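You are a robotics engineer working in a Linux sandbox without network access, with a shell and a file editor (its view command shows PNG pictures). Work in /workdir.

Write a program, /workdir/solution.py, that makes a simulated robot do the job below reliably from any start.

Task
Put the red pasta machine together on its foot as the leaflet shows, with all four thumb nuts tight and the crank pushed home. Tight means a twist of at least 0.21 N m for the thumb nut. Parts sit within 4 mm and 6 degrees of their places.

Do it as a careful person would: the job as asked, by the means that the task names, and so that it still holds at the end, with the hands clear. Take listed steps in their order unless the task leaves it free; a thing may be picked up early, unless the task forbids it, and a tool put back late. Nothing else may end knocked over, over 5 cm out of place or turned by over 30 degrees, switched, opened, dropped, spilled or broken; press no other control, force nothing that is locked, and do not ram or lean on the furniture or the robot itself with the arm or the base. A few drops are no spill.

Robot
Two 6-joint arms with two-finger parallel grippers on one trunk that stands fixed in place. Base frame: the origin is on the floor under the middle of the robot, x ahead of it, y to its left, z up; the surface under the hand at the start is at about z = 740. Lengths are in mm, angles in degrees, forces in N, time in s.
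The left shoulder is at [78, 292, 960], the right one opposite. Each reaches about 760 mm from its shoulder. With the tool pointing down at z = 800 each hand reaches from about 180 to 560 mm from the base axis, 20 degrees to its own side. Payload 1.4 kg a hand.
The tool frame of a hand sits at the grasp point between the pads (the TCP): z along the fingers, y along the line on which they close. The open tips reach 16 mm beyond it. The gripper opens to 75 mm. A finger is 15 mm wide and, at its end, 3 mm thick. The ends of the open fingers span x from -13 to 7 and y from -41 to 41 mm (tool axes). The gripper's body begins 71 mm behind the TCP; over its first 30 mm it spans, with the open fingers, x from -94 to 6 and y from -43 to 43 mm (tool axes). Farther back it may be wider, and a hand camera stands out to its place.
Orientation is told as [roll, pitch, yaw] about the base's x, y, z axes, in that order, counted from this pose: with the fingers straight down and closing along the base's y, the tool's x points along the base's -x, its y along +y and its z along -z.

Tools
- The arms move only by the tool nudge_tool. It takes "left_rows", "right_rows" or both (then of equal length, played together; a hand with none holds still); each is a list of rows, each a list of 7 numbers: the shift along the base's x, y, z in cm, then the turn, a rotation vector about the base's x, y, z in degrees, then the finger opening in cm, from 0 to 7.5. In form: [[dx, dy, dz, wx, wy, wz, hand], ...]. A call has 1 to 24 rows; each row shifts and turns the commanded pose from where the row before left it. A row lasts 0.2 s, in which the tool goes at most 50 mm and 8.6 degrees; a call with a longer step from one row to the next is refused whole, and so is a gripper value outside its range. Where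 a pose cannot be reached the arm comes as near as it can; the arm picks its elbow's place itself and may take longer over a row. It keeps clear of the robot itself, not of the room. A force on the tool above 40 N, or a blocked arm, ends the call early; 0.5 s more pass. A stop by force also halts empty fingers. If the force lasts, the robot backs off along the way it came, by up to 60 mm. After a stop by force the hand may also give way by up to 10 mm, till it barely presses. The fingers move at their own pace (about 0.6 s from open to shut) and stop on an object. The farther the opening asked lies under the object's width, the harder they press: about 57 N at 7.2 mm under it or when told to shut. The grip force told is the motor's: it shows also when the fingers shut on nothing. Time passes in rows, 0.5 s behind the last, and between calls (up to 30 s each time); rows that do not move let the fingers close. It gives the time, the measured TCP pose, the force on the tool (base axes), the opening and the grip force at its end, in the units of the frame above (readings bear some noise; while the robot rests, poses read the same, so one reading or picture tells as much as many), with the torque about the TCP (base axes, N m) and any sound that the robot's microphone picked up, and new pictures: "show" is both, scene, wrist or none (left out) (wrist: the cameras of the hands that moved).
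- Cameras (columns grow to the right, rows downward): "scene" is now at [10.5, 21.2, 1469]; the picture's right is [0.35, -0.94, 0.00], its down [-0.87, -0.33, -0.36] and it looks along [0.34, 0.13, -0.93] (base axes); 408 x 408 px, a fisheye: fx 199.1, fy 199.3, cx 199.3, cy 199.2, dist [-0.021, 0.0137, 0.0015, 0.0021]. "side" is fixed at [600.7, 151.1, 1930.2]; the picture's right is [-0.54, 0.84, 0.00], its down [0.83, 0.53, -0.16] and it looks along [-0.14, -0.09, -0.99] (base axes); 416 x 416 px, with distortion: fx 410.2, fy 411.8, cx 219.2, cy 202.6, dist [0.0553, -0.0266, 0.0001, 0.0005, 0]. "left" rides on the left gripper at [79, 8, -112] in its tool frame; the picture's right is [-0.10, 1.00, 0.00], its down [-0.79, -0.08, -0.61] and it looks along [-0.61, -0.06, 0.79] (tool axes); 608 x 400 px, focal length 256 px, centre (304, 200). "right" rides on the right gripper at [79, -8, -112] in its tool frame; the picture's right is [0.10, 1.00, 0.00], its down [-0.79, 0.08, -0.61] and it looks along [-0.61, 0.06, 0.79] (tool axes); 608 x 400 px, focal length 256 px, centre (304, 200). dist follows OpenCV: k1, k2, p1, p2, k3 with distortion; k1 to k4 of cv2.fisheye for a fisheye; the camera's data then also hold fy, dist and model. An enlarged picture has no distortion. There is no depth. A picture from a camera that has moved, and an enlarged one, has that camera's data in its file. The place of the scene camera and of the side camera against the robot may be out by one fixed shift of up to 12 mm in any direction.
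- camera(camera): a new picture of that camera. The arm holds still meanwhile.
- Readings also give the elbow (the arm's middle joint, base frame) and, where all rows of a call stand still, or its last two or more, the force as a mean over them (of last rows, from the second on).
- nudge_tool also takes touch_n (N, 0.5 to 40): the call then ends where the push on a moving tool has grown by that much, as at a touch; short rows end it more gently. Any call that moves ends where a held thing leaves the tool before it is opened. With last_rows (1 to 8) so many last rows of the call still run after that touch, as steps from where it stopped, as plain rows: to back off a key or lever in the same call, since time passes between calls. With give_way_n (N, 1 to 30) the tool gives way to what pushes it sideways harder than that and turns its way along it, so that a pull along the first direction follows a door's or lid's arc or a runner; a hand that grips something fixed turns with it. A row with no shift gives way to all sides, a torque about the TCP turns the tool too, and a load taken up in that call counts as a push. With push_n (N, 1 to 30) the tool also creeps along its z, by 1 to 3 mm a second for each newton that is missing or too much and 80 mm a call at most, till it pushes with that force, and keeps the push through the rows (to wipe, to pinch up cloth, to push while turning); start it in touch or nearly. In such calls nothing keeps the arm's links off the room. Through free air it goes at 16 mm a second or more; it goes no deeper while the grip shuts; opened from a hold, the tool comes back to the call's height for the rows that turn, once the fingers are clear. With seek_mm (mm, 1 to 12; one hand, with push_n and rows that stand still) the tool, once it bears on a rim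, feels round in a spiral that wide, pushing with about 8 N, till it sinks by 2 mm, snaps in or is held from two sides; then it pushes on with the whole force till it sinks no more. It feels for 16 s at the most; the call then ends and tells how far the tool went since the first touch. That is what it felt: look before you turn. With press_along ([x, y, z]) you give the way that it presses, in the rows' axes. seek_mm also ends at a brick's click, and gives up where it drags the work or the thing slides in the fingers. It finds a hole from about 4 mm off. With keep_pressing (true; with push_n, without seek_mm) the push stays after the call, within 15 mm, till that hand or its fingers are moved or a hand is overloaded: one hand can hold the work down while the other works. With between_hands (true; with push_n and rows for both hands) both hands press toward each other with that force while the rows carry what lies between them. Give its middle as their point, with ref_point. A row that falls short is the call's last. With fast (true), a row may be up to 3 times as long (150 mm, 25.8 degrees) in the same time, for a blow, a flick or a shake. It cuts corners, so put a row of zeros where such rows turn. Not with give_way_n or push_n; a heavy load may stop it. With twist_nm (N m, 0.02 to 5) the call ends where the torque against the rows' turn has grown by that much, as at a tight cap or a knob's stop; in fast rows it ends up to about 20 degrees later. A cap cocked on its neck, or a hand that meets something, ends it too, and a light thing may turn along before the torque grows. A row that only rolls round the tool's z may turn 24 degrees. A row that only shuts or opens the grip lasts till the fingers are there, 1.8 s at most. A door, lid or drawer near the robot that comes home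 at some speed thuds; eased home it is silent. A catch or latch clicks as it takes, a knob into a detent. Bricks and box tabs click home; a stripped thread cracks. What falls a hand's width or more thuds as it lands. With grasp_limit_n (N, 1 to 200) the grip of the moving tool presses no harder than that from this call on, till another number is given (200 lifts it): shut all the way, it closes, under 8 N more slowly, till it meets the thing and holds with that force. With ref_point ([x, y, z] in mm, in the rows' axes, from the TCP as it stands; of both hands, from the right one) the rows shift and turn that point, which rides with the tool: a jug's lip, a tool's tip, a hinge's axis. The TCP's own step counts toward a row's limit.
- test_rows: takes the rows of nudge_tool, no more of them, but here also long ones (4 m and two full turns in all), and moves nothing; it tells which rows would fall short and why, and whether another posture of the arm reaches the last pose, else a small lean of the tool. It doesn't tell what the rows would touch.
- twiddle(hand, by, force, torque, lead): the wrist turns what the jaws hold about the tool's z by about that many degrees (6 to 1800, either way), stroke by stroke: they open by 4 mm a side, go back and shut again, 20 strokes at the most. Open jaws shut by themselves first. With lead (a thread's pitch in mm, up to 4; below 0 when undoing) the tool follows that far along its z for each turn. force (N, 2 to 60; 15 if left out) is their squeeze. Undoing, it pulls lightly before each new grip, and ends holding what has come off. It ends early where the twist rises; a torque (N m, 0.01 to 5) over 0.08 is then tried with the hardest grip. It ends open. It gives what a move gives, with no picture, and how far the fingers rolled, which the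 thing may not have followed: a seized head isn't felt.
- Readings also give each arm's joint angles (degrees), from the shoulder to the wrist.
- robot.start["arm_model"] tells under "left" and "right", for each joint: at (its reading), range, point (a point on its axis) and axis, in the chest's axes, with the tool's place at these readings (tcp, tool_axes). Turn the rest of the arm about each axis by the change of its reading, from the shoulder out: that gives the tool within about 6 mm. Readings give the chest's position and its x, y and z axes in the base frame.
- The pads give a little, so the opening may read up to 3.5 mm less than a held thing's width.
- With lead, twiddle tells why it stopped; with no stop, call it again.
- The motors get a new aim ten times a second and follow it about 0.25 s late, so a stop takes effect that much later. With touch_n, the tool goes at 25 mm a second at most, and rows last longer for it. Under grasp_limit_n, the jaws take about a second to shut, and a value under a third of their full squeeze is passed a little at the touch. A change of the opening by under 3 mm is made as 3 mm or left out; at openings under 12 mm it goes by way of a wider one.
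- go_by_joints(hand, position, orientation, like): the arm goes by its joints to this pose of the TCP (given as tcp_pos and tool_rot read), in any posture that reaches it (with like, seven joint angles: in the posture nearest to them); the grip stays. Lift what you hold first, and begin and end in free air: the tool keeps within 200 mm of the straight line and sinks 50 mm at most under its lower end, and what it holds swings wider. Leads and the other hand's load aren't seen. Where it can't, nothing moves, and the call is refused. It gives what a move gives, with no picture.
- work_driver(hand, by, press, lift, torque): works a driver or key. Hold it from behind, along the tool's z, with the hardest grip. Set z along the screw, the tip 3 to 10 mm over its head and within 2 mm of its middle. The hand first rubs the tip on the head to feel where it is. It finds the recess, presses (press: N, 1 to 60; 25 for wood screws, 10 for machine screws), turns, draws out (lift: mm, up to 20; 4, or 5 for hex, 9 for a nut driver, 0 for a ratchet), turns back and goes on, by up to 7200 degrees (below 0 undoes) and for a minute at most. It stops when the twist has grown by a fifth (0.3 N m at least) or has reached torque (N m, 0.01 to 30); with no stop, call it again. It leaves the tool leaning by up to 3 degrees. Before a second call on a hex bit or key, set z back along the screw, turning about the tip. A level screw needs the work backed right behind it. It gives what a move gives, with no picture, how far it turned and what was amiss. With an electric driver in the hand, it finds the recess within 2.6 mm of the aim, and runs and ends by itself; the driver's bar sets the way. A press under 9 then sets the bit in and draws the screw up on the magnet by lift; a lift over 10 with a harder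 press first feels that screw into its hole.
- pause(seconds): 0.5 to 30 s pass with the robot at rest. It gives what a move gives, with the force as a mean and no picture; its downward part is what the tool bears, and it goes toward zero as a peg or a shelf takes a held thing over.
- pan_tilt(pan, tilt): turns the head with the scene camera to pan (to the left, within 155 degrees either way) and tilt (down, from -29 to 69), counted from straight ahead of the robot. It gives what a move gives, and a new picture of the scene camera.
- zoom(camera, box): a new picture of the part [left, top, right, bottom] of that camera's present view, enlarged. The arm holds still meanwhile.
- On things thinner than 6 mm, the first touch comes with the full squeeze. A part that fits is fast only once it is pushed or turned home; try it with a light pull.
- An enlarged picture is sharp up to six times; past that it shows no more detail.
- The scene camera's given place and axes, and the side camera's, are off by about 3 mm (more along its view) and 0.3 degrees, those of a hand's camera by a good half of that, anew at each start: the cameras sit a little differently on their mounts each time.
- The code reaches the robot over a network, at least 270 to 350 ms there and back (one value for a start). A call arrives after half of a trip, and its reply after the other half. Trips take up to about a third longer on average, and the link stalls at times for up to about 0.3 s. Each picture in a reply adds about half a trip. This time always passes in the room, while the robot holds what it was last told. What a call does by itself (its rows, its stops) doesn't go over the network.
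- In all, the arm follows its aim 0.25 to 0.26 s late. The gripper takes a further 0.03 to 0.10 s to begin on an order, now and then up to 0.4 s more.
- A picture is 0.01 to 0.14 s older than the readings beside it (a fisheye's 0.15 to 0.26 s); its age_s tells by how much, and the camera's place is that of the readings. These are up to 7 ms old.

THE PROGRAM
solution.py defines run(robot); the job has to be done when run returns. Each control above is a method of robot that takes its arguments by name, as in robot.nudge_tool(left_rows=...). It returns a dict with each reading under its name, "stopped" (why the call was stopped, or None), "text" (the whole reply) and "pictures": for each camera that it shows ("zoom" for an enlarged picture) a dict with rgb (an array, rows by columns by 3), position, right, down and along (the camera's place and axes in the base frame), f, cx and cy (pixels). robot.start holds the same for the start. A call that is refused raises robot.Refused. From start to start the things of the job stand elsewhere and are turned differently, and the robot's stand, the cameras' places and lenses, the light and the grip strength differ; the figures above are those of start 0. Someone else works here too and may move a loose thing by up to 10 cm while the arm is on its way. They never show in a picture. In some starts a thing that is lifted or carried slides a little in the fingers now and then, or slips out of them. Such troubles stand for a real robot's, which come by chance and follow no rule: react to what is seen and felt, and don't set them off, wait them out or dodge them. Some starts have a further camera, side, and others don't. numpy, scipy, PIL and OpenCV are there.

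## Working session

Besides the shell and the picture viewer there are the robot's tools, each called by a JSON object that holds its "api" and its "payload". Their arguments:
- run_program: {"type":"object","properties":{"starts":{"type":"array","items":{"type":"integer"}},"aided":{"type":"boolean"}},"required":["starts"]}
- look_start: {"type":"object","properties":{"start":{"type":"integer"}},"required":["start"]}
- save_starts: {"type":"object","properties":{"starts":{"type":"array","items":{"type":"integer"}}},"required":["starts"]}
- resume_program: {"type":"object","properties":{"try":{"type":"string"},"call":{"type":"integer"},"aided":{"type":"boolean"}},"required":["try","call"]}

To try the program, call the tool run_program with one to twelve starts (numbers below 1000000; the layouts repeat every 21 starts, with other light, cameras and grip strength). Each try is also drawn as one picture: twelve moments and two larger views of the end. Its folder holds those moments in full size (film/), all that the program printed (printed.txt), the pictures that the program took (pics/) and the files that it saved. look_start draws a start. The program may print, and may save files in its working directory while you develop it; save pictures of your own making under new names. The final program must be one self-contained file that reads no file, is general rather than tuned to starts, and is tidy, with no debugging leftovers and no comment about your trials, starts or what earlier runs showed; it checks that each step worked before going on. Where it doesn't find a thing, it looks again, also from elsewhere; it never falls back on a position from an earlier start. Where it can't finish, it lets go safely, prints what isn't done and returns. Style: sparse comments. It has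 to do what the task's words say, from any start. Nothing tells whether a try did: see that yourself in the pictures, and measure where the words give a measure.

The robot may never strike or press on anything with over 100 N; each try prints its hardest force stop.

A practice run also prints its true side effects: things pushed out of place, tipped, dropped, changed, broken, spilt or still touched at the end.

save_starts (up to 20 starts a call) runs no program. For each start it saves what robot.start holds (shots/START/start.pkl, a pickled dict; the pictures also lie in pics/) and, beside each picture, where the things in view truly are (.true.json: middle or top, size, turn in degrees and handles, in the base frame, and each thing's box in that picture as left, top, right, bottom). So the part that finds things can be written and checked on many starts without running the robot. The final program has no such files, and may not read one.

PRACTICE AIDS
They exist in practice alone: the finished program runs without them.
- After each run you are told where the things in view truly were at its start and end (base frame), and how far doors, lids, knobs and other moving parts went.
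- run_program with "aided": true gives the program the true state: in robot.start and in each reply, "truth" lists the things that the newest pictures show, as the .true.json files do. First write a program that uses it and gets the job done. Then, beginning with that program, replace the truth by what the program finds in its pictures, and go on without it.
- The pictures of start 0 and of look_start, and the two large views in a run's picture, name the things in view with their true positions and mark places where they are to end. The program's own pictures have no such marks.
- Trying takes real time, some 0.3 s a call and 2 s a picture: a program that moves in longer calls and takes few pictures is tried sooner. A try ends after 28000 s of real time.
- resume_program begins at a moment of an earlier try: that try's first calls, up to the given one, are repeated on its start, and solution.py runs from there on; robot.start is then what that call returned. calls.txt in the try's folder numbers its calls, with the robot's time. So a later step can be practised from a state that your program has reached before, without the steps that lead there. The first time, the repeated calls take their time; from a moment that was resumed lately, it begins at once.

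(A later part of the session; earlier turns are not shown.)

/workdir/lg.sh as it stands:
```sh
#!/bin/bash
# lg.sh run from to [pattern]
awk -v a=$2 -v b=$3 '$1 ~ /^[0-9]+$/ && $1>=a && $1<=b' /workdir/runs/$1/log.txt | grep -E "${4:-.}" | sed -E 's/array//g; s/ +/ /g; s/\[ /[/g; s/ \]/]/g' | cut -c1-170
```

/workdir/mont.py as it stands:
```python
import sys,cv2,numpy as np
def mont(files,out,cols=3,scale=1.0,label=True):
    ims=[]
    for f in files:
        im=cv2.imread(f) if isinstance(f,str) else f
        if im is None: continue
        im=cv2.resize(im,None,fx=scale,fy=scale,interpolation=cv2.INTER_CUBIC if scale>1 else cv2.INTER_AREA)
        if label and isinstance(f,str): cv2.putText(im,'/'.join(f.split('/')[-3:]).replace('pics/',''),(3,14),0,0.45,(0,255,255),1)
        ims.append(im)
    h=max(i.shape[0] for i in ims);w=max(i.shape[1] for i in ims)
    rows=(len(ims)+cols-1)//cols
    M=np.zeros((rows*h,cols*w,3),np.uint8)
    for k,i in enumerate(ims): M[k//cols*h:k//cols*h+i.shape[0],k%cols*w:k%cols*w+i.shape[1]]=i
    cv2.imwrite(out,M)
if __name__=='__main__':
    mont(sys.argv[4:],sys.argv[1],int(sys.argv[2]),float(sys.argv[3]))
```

```bash
cd /workdir; ./lg.sh 015_start20 100 220 | grep -v "anchor\|  load\|pulse" | head -130
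```

```text
 100 198 travel right 18 rows; miss [0.03 -0.13 0.53 -0.61 -0.14 -0.] [-0.46 0.42 -0.72] bias [-0.04 -0.33 0.11 -0.16 -0.04 -0.09]
 101 198 nut [-0.12 -0.46 -1.15 0.31 -0.25 2.46] q 0.11 n 880
 101 198 true {'centre': [500.0, 245.0, 753.0], 'yaw': 33.0, 'tilt': 90}
 104 204 stroke 0 width 0.0 turned 82.5 total 83 lag [-4.19 5.29 -4.16 0.22 0.12 1.3] [-1.9 -5.5 -1.5] [0.04 -0.01 0.06]
 106 206 nut [-0.25 0.71 0.96 -0.23 -1.22 -1.12] q 0.23 n 657
 106 206 true {'centre': [500.0, 245.0, 753.0], 'yaw': 33.0, 'tilt': 90}
 106 206 NUT [-0.07 0.67 10.05 -0.23 -1.22 -1.12]
 107 209 back [1.32 -5.05 -3.14 -0.23 0.32 -0.57]
 109 212 stroke 1 width 0.0 turned 82.3 total 165 lag [-3.09 5.58 -5.39 0.26 0.51 1.22] [-3.7 -4. -1.5] [0.08 -0.01 0.04]
 111 214 nut [-0.05 1.05 0.01 2.09 -0.76 -6.98] q 0.19 n 593
 111 214 true {'centre': [500.0, 245.0, 753.0], 'yaw': 33.0, 'tilt': 90}
 111 214 NUT [0.08 1.36 9.59 2.09 -0.76 -6.98]
 112 217 back [-0.31 -2.66 -2.42 -0.83 -0.04 -1.09]
 114 221 stroke 2 width 0.0 turned 82.9 total 248 lag [-3.74 5.59 -5.35 0.26 0.53 0.83] [-1.6 -3.4 0.3] [0.03 0. 0.07]
 116 222 nut [-0.07 1.21 0.31 1.29 -1.52 1.24] q 0.20 n 714
 116 222 true {'centre': [500.0, 245.0, 753.0], 'yaw': 33.0, 'tilt': 90}
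 116 222 NUT [0.15 1.41 9.89 1.29 -1.52 1.24]
 117 225 back [-0.67 -3.17 -2.39 -0.57 0.31 -0.8]
 119 229 stroke 3 width 0.0 turned 82.8 total 331 lag [-3.14 5.76 -4.56 0.47 0.64 1.13] [-2.5 -3.9 -1.3] [0.02 -0.01 0.04]
 121 230 nut [0.21 -1.72 0.08 0.54 -1.61 -0.21] q 0.22 n 591
 121 230 true {'centre': [500.0, 245.0, 753.0], 'yaw': 33.0, 'tilt': 90}
 121 230 NUT [0.45 -1.64 9.82 0.54 -1.61 -0.21]
 122 233 back [0.21 -2.88 -1.91 -0.26 0.37 -0.79]
 124 238 stroke 4 width 0.0 turned 82.5 total 413 lag [-3.68 5.59 -4.82 0.35 0.71 1.34] [-2. -4.6 -1.3] [0.01 -0.03 0.06]
 126 239 nut [0.3 -0.07 -0.01 1.73 1.61 -1.11] q 0.26 n 445
 126 239 true {'centre': [500.0, 245.0, 753.0], 'yaw': 33.0, 'tilt': 90}
 126 239 NUT [0.06 0.19 9.77 1.73 1.61 -1.11]
 127 242 back [6. -4.74 -1.56 0.23 -0.65 -0.9]
 129 246 stroke 5 width 0.0 turned 82.5 total 496 lag [-3.88 5.7 -4.34 0.3 0.32 1.24] [-3.3 -4.5 -1.3] [0.05 -0.04 0.05]
 131 249 back [2.2 -3.47 -2.55 -0.1 0.11 -1.02]
 133 253 stroke 6 width 0.0 turned 82.4 total 578 lag [-3.97 5.79 -5.06 0.5 0.6 1.18] [-2.6 -4.4 -1.2] [0.09 -0.02 0.02]
 135 254 nut [0.27 -1.03 -0.01 0.62 0.48 -6.83] q 0.24 n 451
 135 254 true {'centre': [500.0, 245.0, 753.0], 'yaw': 33.0, 'tilt': 90}
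 135 254 NUT [0.21 -0.93 9.77 0.62 0.48 -6.83]
 136 257 back [6.4 -3.01 0.3 0.27 -0.67 -0.64]
 138 261 stroke 7 width 0.0 turned 82.9 total 661 lag [-3.38 6.42 -4.91 0.45 0.41 1.07] [-2.2 -5.1 -0.4] [0.04 -0.01 0.03]
 140 265 back [3.15 -2.63 -1.88 -0.18 -0. -1.01]
 142 269 stroke 8 width 0.0 turned 82.1 total 743 lag [-5.36 5.84 -6.25 0.03 0.45 1.6] [-2.6 -4.7 -1.3] [0.09 -0.02 0.03]
 144 270 nut [0.5 0.86 -0.06 -1.63 -0.65 -2.72] q 0.27 n 426
 144 270 true {'centre': [500.0, 245.0, 753.0], 'yaw': 33.0, 'tilt': 90}
 144 270 NUT [0.59 0.62 9.72 -1.63 -0.65 -2.72]
 145 273 back [6.42 -2.95 -1.28 0.32 -0.63 -0.58]
 147 277 stroke 9 width 0.0 turned 82.8 total 826 lag [-3.12 6.61 -5.35 0.65 0.3 1.19] [-2. -4.6 -0.7] [0.07 -0.03 0.11]
 149 281 back [1.57 -2.82 -3.51 0.07 0.05 -0.67]
 151 285 stroke 10 width 0.0 turned 82.7 total 909 lag [-3.1 6.22 -4.43 0.65 0.3 1.29] [-2.3 -4.4 -1.3] [0.03 -0.01 0.07]
 153 286 nut [-0.6 0.31 0.67 1.44 -1.91 6.32] q 0.21 n 711
 153 286 true {'centre': [500.0, 245.0, 753.0], 'yaw': 33.0, 'tilt': 90}
 153 286 NUT [-0.33 0.54 10.42 1.44 -1.91 6.32]
 154 289 back [0.22 -2.96 -1.97 -0.31 0.12 -0.91]
 156 293 stroke 11 width 0.0 turned 82.7 total 991 lag [-2.93 6.42 -4.51 0.62 0.28 1.18] [-2.5 -4.6 -0.4] [0.02 -0.01 0.06]
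 158 296 back [3.3 -2.14 -1.66 -0.15 -0.02 -0.96]
 160 300 stroke 12 width 0.0 turned 82.1 total 1073 lag [-3.71 6.24 -5.06 0.68 0.28 1.56] [-2. -4.5 -1.7] [0.07 0.01 0.07]
 162 302 nut [0.29 0.5 -0.19 0.1 -2.87 -0.62] q 0.18 n 681
 162 302 true {'centre': [500.0, 245.0, 753.0], 'yaw': 33.0, 'tilt': 90}
 162 302 NUT [0.72 0.51 9.9 0.1 -2.87 -0.62]
 163 304 back [1.05 -3.31 -3.8 -0.19 0.13 -0.62]
 165 308 stroke 13 width 0.0 turned 82.7 total 1156 lag [-3.12 6.34 -5. 0.63 0.47 1.29] [-2.4 -5.3 -1.6] [0.08 0.01 0.06]
 167 312 back [2.29 -3.85 -3.6 -0.02 0.03 -0.9]
 169 316 stroke 14 width 0.0 turned 82.4 total 1239 lag [-2.51 6.25 -4.46 0.9 0.15 1.39] [-2.1 -3.7 -1.3] [0.04 -0.01 0.09]
 171 317 nut [-0.5 0.3 -0.11 1.42 -0.51 -3.68] q 0.22 n 606
 171 317 true {'centre': [500.0, 245.0, 753.0], 'yaw': 33.0, 'tilt': 90}
 171 317 NUT [-0.41 0.51 9.89 1.42 -0.51 -3.68]
 172 320 back [1.26 -3.82 -3.88 -0.19 0.13 -0.75]
 174 324 stroke 15 width 0.0 turned 83.0 total 1322 lag [-2.77 6.44 -5.7 0.85 0.43 0.91] [-2.4 -4. -1.7] [0.08 -0.02 0.04]
 176 328 back [1.6 -3.04 -3.23 -0.09 0.17 -0.76]
 178 332 stroke 16 width 0.0 turned 82.4 total 1404 lag [-2.72 6.26 -4.84 0.96 0.42 1.47] [-3.2 -5.4 -0.5] [0.05 0.03 0.05]
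 180 333 nut [-0.33 0.92 -0.06 -0.76 -0.77 -7.55] q 0.19 n 582
 180 333 true {'centre': [500.0, 245.0, 753.0], 'yaw': 33.0, 'tilt': 90}
 180 333 NUT [-0.23 0.8 9.88 -0.76 -0.77 -7.55]
 181 336 back [0.55 -4.06 -3.31 -0.21 0.02 -0.21]
 183 340 stroke 17 width 0.0 turned 82.6 total 1487 lag [-2.11 6.58 -4.44 0.74 0.23 1.34] [-2.3 -5.7 -1.1] [0.05 -0.02 0.03]
 185 344 back [3.32 -3.56 -3.04 -0.07 0.23 -0.78]
 187 347 stroke 18 width 0.0 turned 82.5 total 1569 lag [-2.41 6.69 -5.12 0.98 0.21 1.36] [-2.7 -4.7 -1.3] [0.05 -0.03 0.08]
 189 349 nut [-0.04 0.86 0.57 0.2 -0.63 -8.37] q 0.22 n 663
 189 349 true {'centre': [500.0, 245.0, 753.0], 'yaw': 33.0, 'tilt': 90}
 189 349 NUT [0.06 0.88 10.48 0.2 -0.63 -8.37]
 190 352 back [5.36 -3.8 -3.31 0.06 -0.14 -1.12]
 192 356 stroke 19 width 0.0 turned 82.0 total 1651 lag [-7.85 2.26 -7.43 -0.67 1.06 1.44] [-3.5 -5.3 0.] [0.07 0. 0.04]
 194 359 back [3.41 -3.37 -2.37 0.05 -0.21 -1.12]
 196 363 stroke 20 width 0.0 turned 82.5 total 1734 lag [-2.82 6.37 -4.69 0.91 0.34 1.21] [-3.4 -4.4 -0.3] [0.02 -0.02 0.04]
 198 364 nut [-0.26 0.13 -0.55 0.78 1.84 -2.89] q 0.17 n 600
 198 364 true {'centre': [500.0, 245.0, 753.0], 'yaw': 33.0, 'tilt': 90}
 198 364 NUT [-0.52 0.25 9.65 0.78 1.84 -2.89]
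 199 367 back [2.89 -4.53 -3.12 -0.31 -0.01 -0.78]
 201 372 stroke 21 width 0.0 turned 82.5 total 1816 lag [-2.3 6.47 -5.23 0.82 0.34 1.23] [-2.4 -4.1 -0.6] [0.14 -0.01 0.07]
 203 375 back [4.05 -2.98 -2.06 -0.03 -0.13 -0.85]
 205 379 stroke 22 width 0.0 turned 82.4 total 1898 lag [-2.98 6.4 -5.18 0.93 0.23 1.5] [-3.3 -3.9 -0.5] [0. 0. -0.01]
 207 380 nut [0.14 1.18 0.39 1.03 -2.41 -3.86] q 0.21 n 654
 207 380 true {'centre': [500.0, 245.0, 753.0], 'yaw': 33.0, 'tilt': 90}
 207 380 NUT [0.5 1.32 10.32 1.03 -2.41 -3.86]
 208 383 back [5.07 -4.32 -2.87 -0.03 -0.07 -1.06]
 210 387 stroke 23 width 0.0 turned 82.6 total 1981 lag [-2.58 6.45 -4.91 1.1 0.21 1.24] [-2. -4.4 -0.9] [0.09 0. 0.12]
 212 391 back [2.77 -3.61 -3.18 0.01 0.1 -0.42]
 214 395 stroke 24 width 0.0 turned 82.7 total 2064 lag [-1.77 6.34 -4.31 1.28 0.19 1.18] [-2.1 -4.6 -0.7] [0.03 -0.01 0.05]
 216 396 nut [-0.64 0.97 1.05 1.79 -1.56 3.32] q 0.24 n 766
 216 396 true {'centre': [500.0, 245.0, 753.0], 'yaw': 33.0, 'tilt': 90}
 216 396 NUT [-0.42 1.24 11.18 1.79 -1.56 3.32]
 217 399 back [5.99 -4.28 -2.48 0.17 -0.69 -0.49]
 217 399 DONE
 217 399 CHECKPOINT 1
```

```bash
cd /workdir && ./lg.sh 015_start6 11 100 | grep -v "anchor\|  load\|pulse\|frames" | tail -48
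```

```text
 49 107 aim [2.18 1.09 4.86 0.08 -0.36 -0.04] miss 1.4
 50 108 aim [-0.26 -0.12 3.96 -0.15 0.14 -0.03] miss 0.8
 51 108 load [0.01 0.09 0.11 -0.03 0.01 -0.03] q 0.87 n 1160
 51 108 aim [-0.61 -0.14 4.16 -0.13 0.14 -0.09] miss 1.1
 52 111 sink 0 at [0.93 -0.18 100.08 -0.06 -0. -0.12] stop 101.0 [0.3 0.7 -3.4]
 53 114 sink 0 at [0.15 0.96 71.37 -0.12 0.07 0.02] stop 72.1 [1. -0.1 -3.8]
 54 117 sink 0 at [0.96 -0.58 44.16 -0.03 -0.26 -0.23] stop 43.4 [-0.8 -0.4 -3.]
 55 120 sink 0 at [0.63 -0.49 16.05 -0.18 -0.08 -0.25] stop 16.2 [0.6 -0.3 -3.5]
 56 123 sink 0 at [0.6 0.12 1.71 -0.01 -0.19 -0.23] stop -2.5 [-1. -0.3 -1.7]
 59 126 seat [0.16 -0.17 0.28 -0.1 -0.39 -0.14] q 0.87 n 1070
 59 126 CHECKPOINT 1
 59 126 == crank right from [435.41 -508.63 749.85] to [451. -428.4 749.88] cost 12.9 final 0 rough 0 gap 9 lean 0 0 pinch [0. -7.5 -20.] [0. 1. 0.]
 60 134 travel right 16 rows; miss [-0.14 -0.19 -0.07 0.1 0.01 -0.31] [-0.11 -1.38 1.64] bias [0.12 -0.41 -0.07 -0.13 -0.06 0.16]
 61 134 spot [(([-2.76, -3.31, 2.97, -0.83, 1.68, 1.07]), 'agree 0.74 q 0.83 shown 0.85')]
 63 136 spot [(([-0.3 , 0.6 , -0.26, -0.25, 0.02, 0.06]), 'agree 0.63 q 0.78 shown 0.75')]
 63 136 at 14 miss in tool [-1.56 -0.4 -0.05 -0.33 -0.23 0.]
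 64 139 at 0 miss in tool [-0.04 1.04 0.32 -0.2 0.19 0.21]
 65 140 width 4.0 of 4.7
 67 142 load [0.61 -0.5 -0.75 0.01 -0.48 -0.34] q 0.70 n 1426
 68 145 travel right 5 rows; miss [0.14 0.01 -0.43 -0.23 -0.04 -0.05] [3.61 0.12 1.26] bias [0.08 -0.44 0.04 -0.06 -0.01 0.04]
 69 145 load [-0.07 0.02 0.16 0.04 0.21 0.13] q 0.75 n 1436
 70 148 set down at [0.32 0.81 -0.1 0.06 -0.02 0.33]
 72 152 CHECKPOINT 1
 72 152 == crank right from [480.44 -449.02 749.88] to [508.13 -154.1 818.] cost 14.5 final 1 rough 0 gap 9 lean 15 5 pinch [2.9 -30. -57.62] [0.26 0. -0.97]
 73 157 travel right 17 rows; miss [0.08 0.03 0.42 -0.55 0.07 -0.16] [-0.34 0.65 -1.91] bias [0.06 -0.46 -0.05 0.08 -0.03 0.08]
 74 157 spot [(([-0.49, -2.15, -1.11, -1.81, 1.54, -0.71]), 'agree 0.57 q 0.79 shown 1.00')]
 76 159 spot [(([0.21, 1.58, -0.77, 0.3 , -0.45, 0.4]), 'agree 0.44 q 0.80 shown 1.00')]
 76 159 at 14 miss in tool [-1.88 0.1 -2.98 0.42 -0.6 0.22]
 77 162 at 0 miss in tool [0.27 0.45 -1.34 -0.08 -0.09 -0.16]
 78 163 width 18.6 of 19.2
 80 166 load [-0.01 -0.4 0.06 0.4 0.37 -0.38] q 0.79 n 2092
 81 170 travel right 11 rows; miss [0.2 0.16 -0.31 0.59 -0.06 0.2] [-1.47 1.89 -0.1] bias [0.02 -0.35 -0. -0.21 -0.04 0.07]
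 82 170 load [0.15 0.3 0.75 -0.62 0.69 -0.15] q 0.81 n 1076
 84 172 load [-0.1 -0.04 -0.05 0.45 -0.9 0.18] q 0.80 n 1618
 84 172 aim [-1.11 -3.73 -2.65 0.67 -0.48 -0.12] miss 3.7
 85 174 aim [0.28 0.33 0.9 -0.07 -1.29 0.02] miss 0.3
 86 176 aim [0.85 -0.65 2.78 -0.26 -1.59 0.34] miss 0.8
 87 176 load [0.01 0.03 0.08 0.17 -0.19 0.12] q 0.82 n 1547
 87 176 aim [0.26 -0.2 2.32 -0.41 -1.67 0.84] miss 0.7
 88 178 sink 0 at [0.25 -17.57 -0.88 0.26 0.17 -0.2] stop 17.4 [2.1 0.1 -0.7]
 89 181 sink 0 at [1.57 0.7 -0.58 0.52 -0.22 0.31] stop -2.5 [-0.5 -0.7 -0.8]
 89 181 CRANK at [1.57 0.7 -0.58 0.52 -0.22 0.31]
 90 184 push 4 [1.67 1.19 -0.34 0.42 -0.32 0.32] [-0.5 -0.4 -1.5]
 91 184 load [-0.36 -0.46 -0.29 -1.1 0.9 -0.33] q 0.81 n 863
 91 184 seen [1.14 -0.11 0.88 -0.52 0.59 -0.27]
 94 188 seat [0.09 0.31 1.3 -0.62 -0.63 0.15] q 0.40 n 1003
 95 188 DONE
 95 188 CHECKPOINT 1
```

```bash
cd /workdir && ./lg.sh 015_start20 78 100 | grep -v "pulse\|frames\|  lean" | tail -42; ls runs/015_start20/n | grep jpg | sed -n '36,60p' | tr '\n' ' '; ls runs/015_start6/n | grep jpg | tail -8 | tr '\n' ' '; ls runs/015_start6/pics | tail -3; grep TEXT runs/015*/log.txt | cut -c1-250
```

```text
 80 157 at 2 miss in tool [-0.61 0.24 -1.03 -0.57 -0.1 0.02]
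 81 158 grazed at [-0.5 1.75 0.71 0.36 0.07 0.44]
 82 160 width 26.0 of 27.5
 84 162 load [1.24 -0.61 2.1 0.23 -0.11 -0.51] q 0.81 n 1010
 86 172 travel right 33 rows; miss [0.19 0.12 -0.12 0.22 0.4 0.21] [-0.98 0.29 -0.51] bias [-0.03 -0.22 -0.25 -0.06 -0.08 -0.09]
 87 172 anchor [0.89 1.3 5.36 0.25 0.2 -0.29] q 0.83 n 2477
 87 172 load [1.48 0.56 -0.46 0.14 0.25 -0.01] q 0.86 n 200
 89 174 anchor [1.45 0.19 -0.35 0.13 0.12 -0.35] q 0.80 n 1845
 89 174 load [-0.77 -0.22 0.57 -0.07 -0.21 -0.01] q 0.87 n 610
 89 174 aim [-3.54 -0.37 7.73 -0.2 -0.24 0.35] miss 4.3
 90 176 aim [0.61 4.46 12.44 1.36 -1.36 -0.97] miss 3.5
 91 178 aim [1.2 1.28 12.22 0.65 -1.7 -1.45] miss 0.7
 92 178 anchor [-0.36 1.13 0.09 0.08 0.14 -0.05] q 0.82 n 1831
 92 178 load [0.61 0.11 0.02 0.1 0.09 -0.13] q 0.87 n 566
 92 178 aim [1.69 -0.35 11.15 0.68 -1.65 -1.53] miss 1.8
 93 180 aim [0.53 1.89 11.33 0.82 -1.29 -0.74] miss 1.0
 94 182 nut at [-1.98 2.56 10.29 0.35 0.25 0.02]
 95 187 nut at [1.27 2.44 10.51 0.64 -0.41 -0.24]
 95 187 NUT landed [1.27 2.44 10.51 0.64 -0.41 -0.24]
 95 187 first stroke rows 2
 96 189 after [2.18 10.47 10.28 2.97 -0.47 -15.4] [2.9 4.7 -0.5] [0.01 0.02 0.02]
 97 190 TEXT None ['heard: thud']
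 98 190 anchor [1.6 1.89 1.75 0.39 -0.3 0.01] q 0.80 n 720
 98 190 nut [0.19 -0.35 -1.19 0.37 1.37 -1.52] q 0.28 n 894
 98 190 true {'centre': [500.0, 245.0, 753.0], 'yaw': 33.0, 'tilt': 90}
 98 190 NUT [-0.01 -0.29 9.09 0.37 1.37 -1.52]
 98 190 lean -54 108
 98 190 lean -45 90
 98 190 lean -36 48
 98 190 lean -27 0
 98 190 lean -18 0
 98 190 lean -9 0
 98 190 lean 0 0
 98 190 lean 9 0
 98 190 lean 18 0
 98 190 lean 27 0
 98 190 lean 36 0
 98 190 lean 45 0
 98 190 lean 54 6
 98 190 plan lean -54 range 90
 100 198 travel right 18 rows; miss [0.03 -0.13 0.53 -0.61 -0.14 -0.] [-0.46 0.42 -0.72] bias [-0.04 -0.33 0.11 -0.16 -0.04 -0.09]
0092_anchor.jpg 0092_load.jpg 0098_anchor.jpg 0098_nut.jpg 0101_anchor.jpg 0101_nut.jpg 0106_anchor.jpg 0106_nut.jpg 0111_anchor.jpg 0111_nut.jpg 0116_anchor.jpg 0116_nut.jpg 0121_anchor.jpg 0121_nut.jpg 0126_anchor.jpg 0126_nut.jpg 0135_anchor.jpg 0135_nut.jpg 0144_anchor.jpg 0144_nut.jpg 0153_anchor.jpg 0153_nut.jpg 0162_anchor.jpg 0162_nut.jpg 0171_anchor.jpg 0084_anchor.jpg 0084_load.jpg 0087_anchor.jpg 0087_load.jpg 0091_anchor.jpg 0091_load.jpg 0094_anchor.jpg 0094_seat.jpg 118_zoom.png
119_zoom.json
119_zoom.png
runs/015_start20/log.txt:  97   190   TEXT None ['heard: thud']
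```

```bash
cd /workdir && python mont.py v/a.png 3 1 runs/015_start20/n/00{84_load,89_load,92_anchor,98_anchor}.jpg runs/015_start6/n/00{84_load,87_anchor,91_load,94_seat}.jpg runs/015_start6/pics/119_zoom.png
```

```text
(no output)
```

View /workdir/v/a.png

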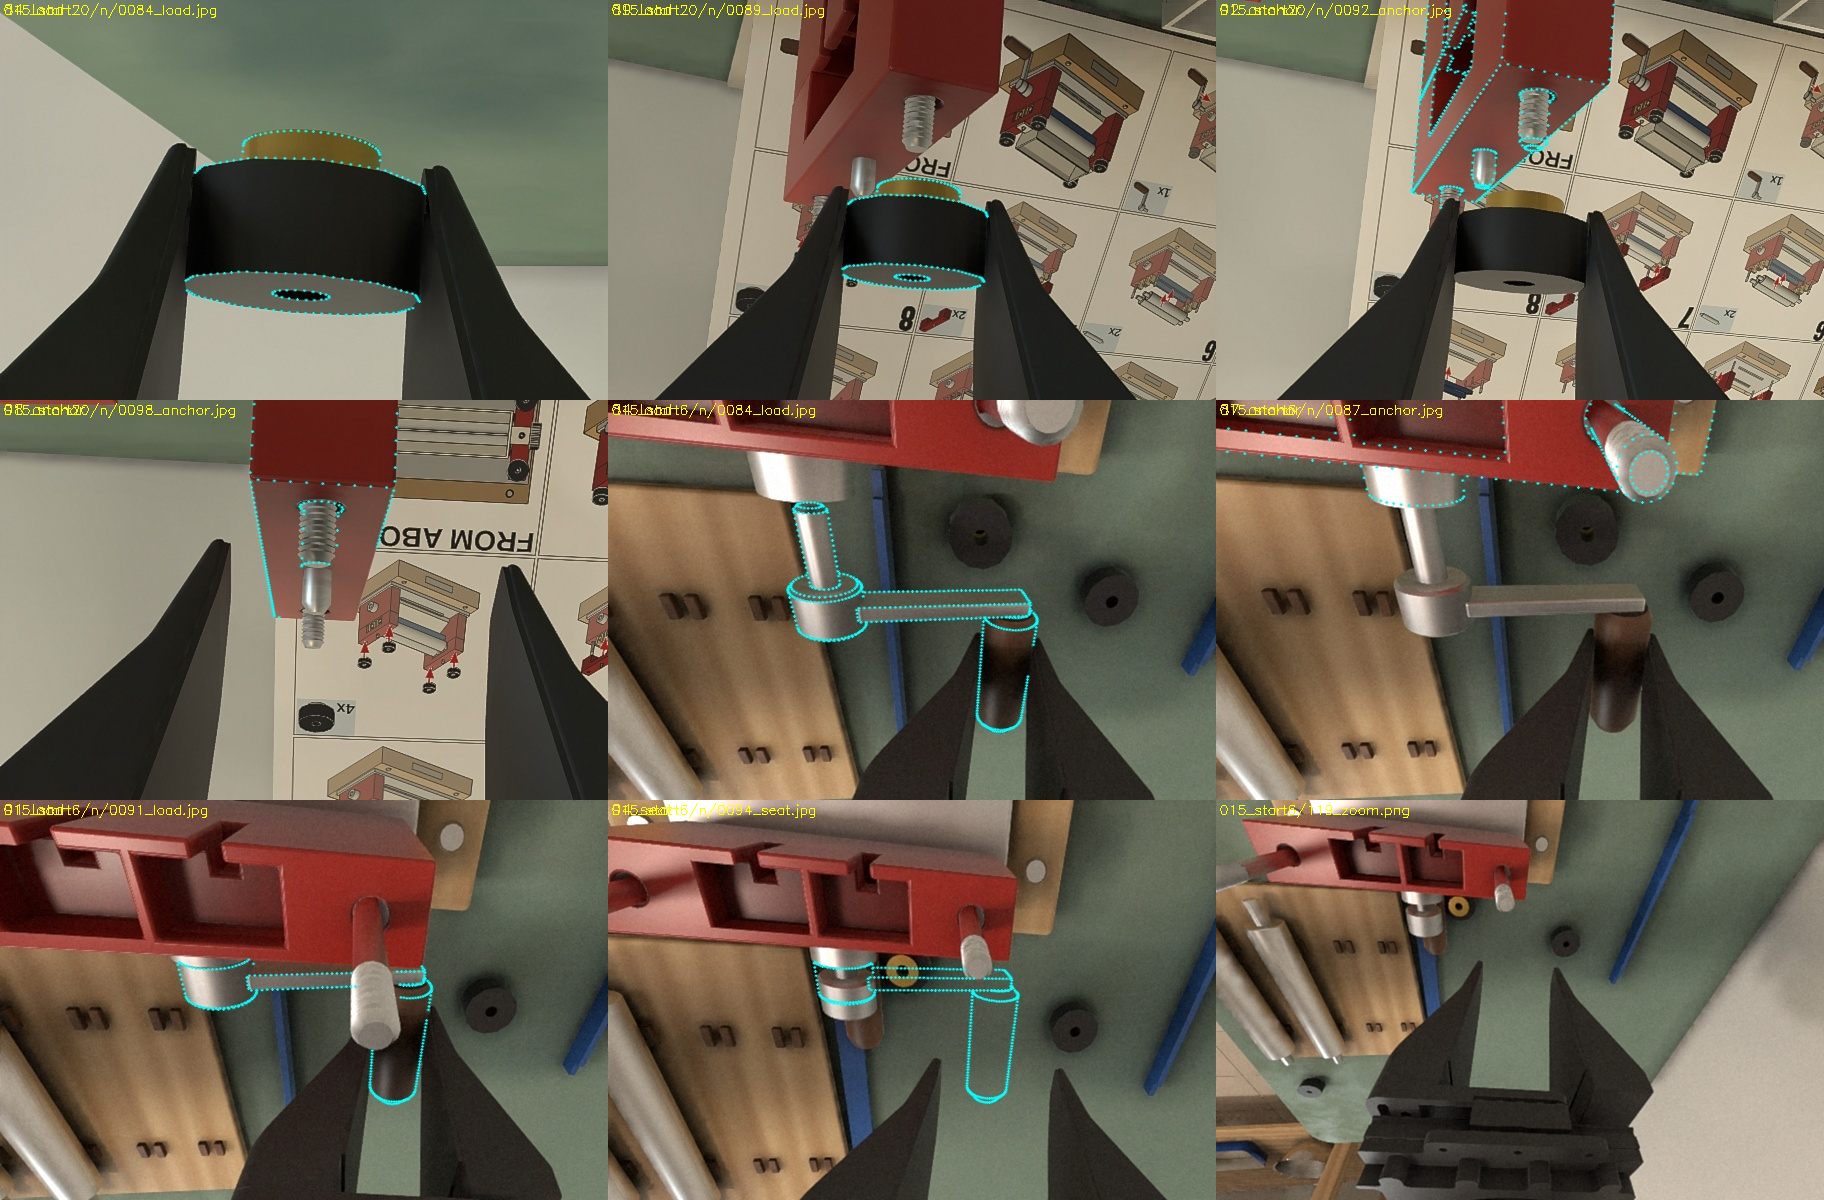

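```bash
cd /workdir && ./lg.sh 015_start1 1 310 "==|led in|sink|stuck|seat|TROUBLE|reset|set down|width" | cut -c1-140
```

```text
 12 20 reset [0.31 -0.74 0.54 0.01 0.91 0.05]
 12 20 == dial frame left from [542.8 149.02 769.53] to [333. -55.2 740.] cost 10.2 final 0 rough 0 gap 9 lean 18 18 pinch [30. 0. 47.] [-0.
 29 54 width 21.7 of 22.0
 35 69 set down at [-1.39 2.46 7.18 0.09 0.33 -0.11]
 37 73 == dial frame left from [328.8 -47.59 771.] to [520.22 88.95 788.] cost 5.1 final 1 rough 0 gap 9 lean 18 18 pinch [-30. 0. 47.] [0. 
 44 88 width 22.0 of 22.0
 52 102 sink 0 at [0.66 -1.14 103.52 -0.19 -0.23 -0.31] stop 101.0 [3.2 -1.2 -1.6]
 53 108 sink 1 at [0.78 -1.77 97.75 -0.45 -0. -0.31] stop 100.0 [0.5 -1.5 -1.9]
 54 111 sink 0 at [0.96 -0.13 64.19 -0.03 0.03 -0.15] stop 69.7 [2.4 -1.3 -3.]
 55 114 sink 0 at [1.84 -1.26 33.59 -0.23 -0.32 -0.19] stop 36.2 [0. -0.4 -3.9]
 56 117 sink 0 at [1.74 -1.52 2.6 -0.21 -0.19 -0.19] stop 5.6 [2. 0.2 -3.2]
 57 120 sink 0 at [2.19 -1.4 0.44 -0.23 -0.39 -0.08] stop -2.5 [-0.3 0.6 -2.2]
 60 123 seat [0.16 0.12 0.09 -0.11 -0.37 -0.04] q 0.87 n 1005
 60 123 == crank frame right from [679.19 -124.21 769.68] to [324.8 -497. 740.] cost 11.3 final 0 rough 0 gap 9 lean 36 36 pinch [-16. 0. 47
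 76 159 width 22.0 of 22.0
 82 173 set down at [-2.83 -3.88 4.92 -1.04 1.04 0.25]
 84 176 == crank frame right from [327.75 -503.29 771.] to [518.82 -85.04 788.] cost 3.8 final 1 rough 0 gap 9 lean 18 18 pinch [16. 0. 47.]
 91 192 width 22.0 of 22.0
 110 224 sink 0 at [1.19 -0.45 95.35 -0.12 0.17 -0.44] stop 101.0 [3.5 1.4 -2.2]
 111 227 sink 0 at [1.36 0.02 66.78 0.12 -0.42 -0.41] stop 67.3 [2.7 0.8 -2.8]
 112 230 sink 0 at [1.23 0.75 36.89 0.03 -0.3 -0.33] stop 38.8 [0.2 0.1 -3.5]
 113 233 sink 0 at [0.66 1.03 4.84 -0.06 -0.09 -0.25] stop 8.9 [1.6 0.7 -2.7]
 114 235 sink 0 at [1.58 0.94 0.38 0.11 -0.39 -0.18] stop -2.5 [-0.5 0.2 -0.6]
 117 239 seat [-0.65 -0.24 0.85 0.04 -0.06 -0.21] q 0.88 n 1151
 117 239 == bearing right from [321.86 164.92 754.99] to [532.32 -85.15 838.] cost 3.7 final 1 rough 0 gap 9 lean 18 18 pinch [-6.5 0. 24.] 
 126 257 width 12.9 of 14
 139 282 led in to [-5.3 -4.35 -0.62 -0.52 0.9 0.18]
 140 284 sink 0 at [-2.42 -3.41 10.91 -0.25 0.39 0.17] stop 8.0 [0.3 0. 2.]
 141 290 sink 1 at [6.78 0.37 10.8 -0.01 -1.22 0.05] stop 7.4 [1.2 -0.3 0.9]
 142 296 sink 2 at [5.92 -6.5 13.88 -0.68 -1.39 -0.79] stop 7.3 [1.1 0.1 0.2]
 143 296 stuck at [5.36 -4.86 15.44 0.51 -1.6 -0.97]
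 147 306 led in to [-7.97 -1.58 -1.7 -0.06 1.3 0.64]
 148 308 sink 0 at [-6.03 0.14 9.86 0.12 0.99 0.7] stop 8.0 [1.6 0.2 2.5]
 149 314 sink 1 at [0.39 -0.94 0.72 -0.56 0.41 0.38] stop 6.4 [-0.5 -0.4 -2.]
 152 317 seat [0.35 -0.34 0.54 -0.08 -0.41 0.13] q 0.87 n 466
 152 317 == bearing left from [382.35 416.78 755.] to [533.72 88.84 838.] cost 4.6 final 1 rough 0 gap 9 lean 27 27 pinch [6.5 0. 24.] [0. 1
 159 332 width 12.9 of 14
 167 350 led in to [-6.56 3.68 0.09 0.37 1.23 0.28]
 168 352 sink 0 at [-3.73 2.11 12. 0.15 0.74 0.21] stop 8.0 [-1.1 -0.4 -0.7]
 169 358 sink 1 at [1.58 -1.37 2.37 -0.17 0.17 0.1] stop 8.5 [0.6 0.2 -0.8]
 170 360 sink 0 at [1.48 -0.82 1.95 -0.39 -0.31 0.23] stop -2.5 [0.8 -1.6 1.1]
 173 364 seat [0.31 -0.21 2.94 -0.48 0.02 0.48] q 0.88 n 463
 173 364 == bearing left from [538.14 470.7 754.99] to [505.32 -84.93 838.] cost 7.1 final 1 rough 0 gap 9 lean 45 45 pinch [-6.5 0. 24.] [0
 181 378 width 12.9 of 14
 190 399 led in to [0.9 -1.17 -7.87 -0.76 0.24 0.17]
 191 402 sink 0 at [1.59 -0.21 3.77 -0.49 -0.29 0.36] stop -2.5 [0.3 -3.2 2.7]
 194 405 seat [0.14 0.5 1.09 0.69 -0.8 0.73] q 0.78 n 505
 194 405 == bearing left from [477.54 423.11 755.] to [506.72 89.06 838.] cost 3.7 final 1 rough 0 gap 9 lean 18 18 pinch [6.5 0. 24.] [-0. 
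 201 420 width 12.9 of 14
 213 443 led in to [2.96 0.59 -7.57 0.07 -0.18 -0.24]
 214 445 sink 0 at [2.21 -0.86 1.97 -0.23 -0.36 -0.34] stop -2.5 [0.2 0.6 3.1]
 217 448 seat [-0.07 0.4 2.99 0.1 0.32 -0.33] q 0.86 n 442
 217 448 == roller right from [304.58 -351.73 758.17] to [533.02 1.84 854.1] cost 2.2 final 1 rough 0 gap 9 lean 4 26 pinch [0. 0. 0.] [1. 0
 225 469 width 23.9 of 25
 237 494 sink 0 at [-0.75 -1.03 10.36 0.27 0.56 -0.18] stop 14.0 [0.4 0.3 -1.7]
 238 496 sink 0 at [-0.78 0.17 5.9 -0.04 0.26 0.35] stop -2.5 [-0.8 -0.4 1.2]
 239 502 sink 1 at [-0.69 0.67 7.49 -0.03 0.26 0.35] stop 2.4 [-5.9 -4.8 -3.5]
 240 507 sink 2 at [-1.3 5.28 6.02 1.16 0.39 0.67] stop 4.0 [-1.2 -0.3 -2.6]
 241 507 stuck at [0.37 2.21 7.25 -1.89 0.11 -0.42]
 249 520 sink 0 at [-1.52 -0.69 5.95 -0.55 0.93 -0.13] stop 14.0 [4.4 3.8 0.2]
 250 522 sink 0 at [0.45 -1.9 5.09 -0.18 -0.13 -0.29] stop -2.5 [1.9 2.6 3.4]
 251 528 sink 1 at [0.35 -1.18 5.31 -0.18 -0.23 -0.21] stop 1.6 [1.1 1.3 0.2]
 252 534 sink 2 at [-0.17 0.46 5.2 -0.17 -0.23 -0.01] stop 1.8 [-3.4 -3.6 -2.7]
 253 534 stuck at [1.19 -1.08 3.46 -0.2 -0.01 -0.36]
 259 544 sink 0 at [-1.3 -3.17 6.79 -0.84 1.03 -0.3] stop 14.0 [1.5 1.8 -1.1]
 260 546 sink 0 at [0.4 -4.13 6.19 -0.58 0.26 -0.38] stop -2.5 [1.7 2. 3.6]
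 261 552 sink 1 at [-0.62 -2.07 6.38 -0.58 0.26 -0.18] stop 2.7 [-0.5 0. 0.2]
 262 557 sink 2 at [-1.21 3.92 5.86 0.7 0.43 0.56] stop 2.9 [-1.4 -1. -1.4]
 263 557 stuck at [-0.65 2.51 6.02 -0.75 0.48 -0.02]
 273 572 sink 0 at [-2.19 0.92 6.56 -0.28 0.8 -0.13] stop 14.0 [-0.5 -0.8 -3.1]
 274 574 sink 0 at [0.88 0.49 3.54 0.01 -0.15 -0.3] stop -2.5 [0.1 0.5 1.5]
 277 578 seat [-0.5 -0.03 1.93 -0.28 -0.03 -0.67] q 0.88 n 658
 277 578 == roller right from [378.08 -228.94 760.34] to [506.02 2.06 854.1] cost 5.4 final 1 rough 0 gap 9 lean 1 60 pinch [0. 0. 0.] [-1. 
 284 595 width 24.3 of 25
 302 628 sink 0 at [-2.05 0.18 4.47 0.19 1.42 0.38] stop 14.0 [2. 0.8 -2.5]
 303 631 sink 0 at [0.41 2.63 2.76 0.46 -0.19 0.06] stop -2.5 [-3.7 -2.2 -0.2]
 306 634 seat [1.79 2.32 -1.28 0.17 -0.24 0.15] q 0.85 n 767
```

```bash
cd /workdir && ./lg.sh 015_start4 1 310 "==|led in|sink|stuck|seat|TROUBLE|reset|set down|width|spot|found|forgot" | cut -c1-150 | tail -48; ls runs/015_start4/n | grep jpg | tail -12 | tr '\n' ' '
```

```text
 35 77 sink 2 at [1.44 -1.98 103.7 -0.54 -0.26 -0.17] stop 100.3 [-1.3 0.7 -4.5]
 36 77 stuck at [1.35 -1.35 103.45 -0.44 -0.46 -0.19]
 39 83 sink 0 at [-0.04 -0.58 103.83 -0.33 -0.18 0.16] stop 101.0 [-0.9 1. -2.6]
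 40 88 sink 1 at [1.61 -0.94 97.93 -0.12 0.11 0.13] stop 100.3 [3.9 -2.1 -1.8]
 41 92 sink 0 at [0.48 -0.58 68.92 0.11 -0.05 0.14] stop 69.9 [0.3 0.8 -3.8]
 42 95 sink 0 at [0.51 0.17 38.12 0.15 0.08 0.27] stop 40.9 [-0.7 -0.3 -4.5]
 43 98 sink 0 at [0.48 0.11 8.27 0.18 0.2 0.29] stop 10.1 [0.3 0.2 -2.9]
 44 100 sink 0 at [1.12 -0.19 0.63 -0.03 -0.18 0.24] stop -2.5 [-2.4 0.6 -2.3]
 47 104 seat [0.09 0.44 0.13 0.04 -0.33 0.37] q 0.87 n 1005
 47 104 == crank frame right from [559.37 -278.32 768.66] to [509.78 -89.19 788.] cost 3.5 final 1 rough 0 gap 9 lean 18 18 pinch [16. 0. 47.] [-0. -1
 57 129 spot [(([-3.86, 1.22, 4.32, -0.55, 0.63, 0.21]), 'agree 0.93 q 0.85 shown 1.00')]
 59 132 spot [(([0.22, -0.24, -0.04, -0.01, -0.02, -0.12]), 'agree 0.91 q 0.85 shown 1.00')]
 62 137 width 22.0 of 22.0
 69 150 sink 0 at [-0.86 -1.63 105.79 -0.18 -0.12 0.13] stop 101.0 [0.2 0.8 -3.1]
 70 156 sink 1 at [0.9 0.62 96.65 -0.14 0.29 0.21] stop 102.3 [3.3 2.9 -1.9]
 71 159 sink 0 at [0.81 -0.13 69.39 -0.2 0.02 0.14] stop 68.7 [2.8 1.3 -2.6]
 72 162 sink 0 at [0.28 -0.18 37.98 -0.21 0.14 0.14] stop 41.4 [0.9 -0.4 -3.6]
 73 166 sink 0 at [0.21 -0.81 7.77 -0.32 0.15 0.01] stop 10.0 [0.9 1.9 -3.]
 74 168 sink 0 at [0.85 -0.35 -1.19 -0.24 -0.05 0.06] stop -2.5 [0.8 0.8 0.1]
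 77 172 seat [1.64 -0.31 -1.11 -0.19 -0.79 -0.32] q 0.88 n 976
 77 172 == chute left from [346.64 83.11 757.83] to [510.47 -2.19 794.] cost 12.5 final 1 rough 0 gap 9 lean 27 27 pinch [0. 20. 9.5] [1. 0. 0.]
 80 181 spot [(([-6.19, -3.69, 4.87, 0.55, 3.13, -0.09]), 'agree 0.90 q 0.80 shown 1.00')]
 82 184 spot [(([-0.35, -0.23, -0.16, 0.26, 0.16, -0.13]), 'agree 0.86 q 0.76 shown 1.00')]
 85 190 width 51.8 of 52.0
 94 212 sink 0 at [0.65 -1.25 59.72 -0.27 -0.34 0.06] stop 54.0 [3.3 -0.8 -0.2]
 95 217 sink 1 at [-1.52 -1.43 47.91 0. 0.81 -0.02] stop 56.2 [2.9 -1.1 -1.1]
 96 220 sink 0 at [-5.04 2.07 13.24 0.84 1.51 0.09] stop 19.9 [2. -1.7 -1.3]
 97 223 sink 0 at [-2.38 -0.88 1.42 0.08 0.58 0.11] stop -2.5 [2.3 -1.6 1.6]
 100 227 seat [-0.5 0.23 2.06 -0.35 -0.86 0.04] q 0.89 n 408
 100 227 == scraper right from [559.71 -417.13 747.46] to [523.96 -2.29 822.] cost 5.3 final 1 rough 0 gap 9 lean 36 36 pinch [0. 0. 12.] [1. 0. 0.]
 103 238 spot [(([-11.5 , -11.15, -5. , -1.36, -0.43, 3.87]), 'agree -0.01 q 0.36 shown 0.44')]
 103 238 TROUBLE the scraper is gone
 115 250 found [('scraper', ([559.1 , -415.71, 747.46]))] missing []
 115 250 == scraper right from [559.1 -415.71 747.46] to [523.96 -2.29 822.] cost 5.3 final 1 rough 0 gap 9 lean 36 36 pinch [0. 0. 12.] [1. 0. 0.]
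 117 261 spot [(([-0.06, -11.95, -10.77, -4.57, 0.41, 3.87]), 'agree -0.04 q 0.40 shown 0.55')]
 117 261 TROUBLE the scraper is gone
 127 268 found [('scraper', ([559.1 , -415.69, 747.46]))] missing []
 127 268 == scraper right from [559.1 -415.69 747.46] to [523.96 -2.29 822.] cost 5.3 final 1 rough 0 gap 9 lean 36 36 pinch [0. 0. 12.] [1. 0. 0.]
 129 279 spot [(([0.74, -11.12, -13.21, -2.29, -0.01, 4.21]), 'agree 0.08 q 0.36 shown 0.49')]
 129 279 TROUBLE the scraper is gone
 139 285 found [('scraper', ([559.06, -415.71, 747.46]))] missing []
 139 285 == scraper right from [559.06 -415.71 747.46] to [523.96 -2.29 822.] cost 5.3 final 1 rough 0 gap 9 lean 36 36 pinch [0. 0. 12.] [1. 0. 0.]
 141 296 spot [(([8.93, -9.22, -8.04, 5.25, 1.03, 2.84]), 'agree 0.19 q 0.40 shown 0.73')]
 141 296 TROUBLE the scraper is gone
 151 303 found [('scraper', ([559.12, -415.73, 747.47]))] missing []
 151 303 == scraper right from [559.12 -415.73 747.47] to [523.96 -2.29 822.] cost 5.3 final 1 rough 0 gap 9 lean 36 36 pinch [0. 0. 12.] [1. 0. 0.]
 153 314 spot [(([-1.85, -10.34, -8.73, 1.68, 0.85, 3.6]), 'agree 0.21 q 0.38 shown 0.55')]
 153 314 TROUBLE the scraper is gone
0092_load.jpg 0100_anchor.jpg 0100_seat.jpg 0103_spot.jpg 0115_review.jpg 0117_spot.jpg 0127_review.jpg 0129_spot.jpg 0139_review.jpg 0141_spot.jpg 0151_review.jpg 0153_spot.jpg 
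```

```bash
cd /workdir && python mont.py v/a.png 3 1 runs/015_start4/n/0{103_spot,117_spot,100_seat}.jpg runs/015_start1/n/0{241_load,253_anchor,143_load,152_seat,277_seat,306_seat}.jpg
```

```text
(no output)
```

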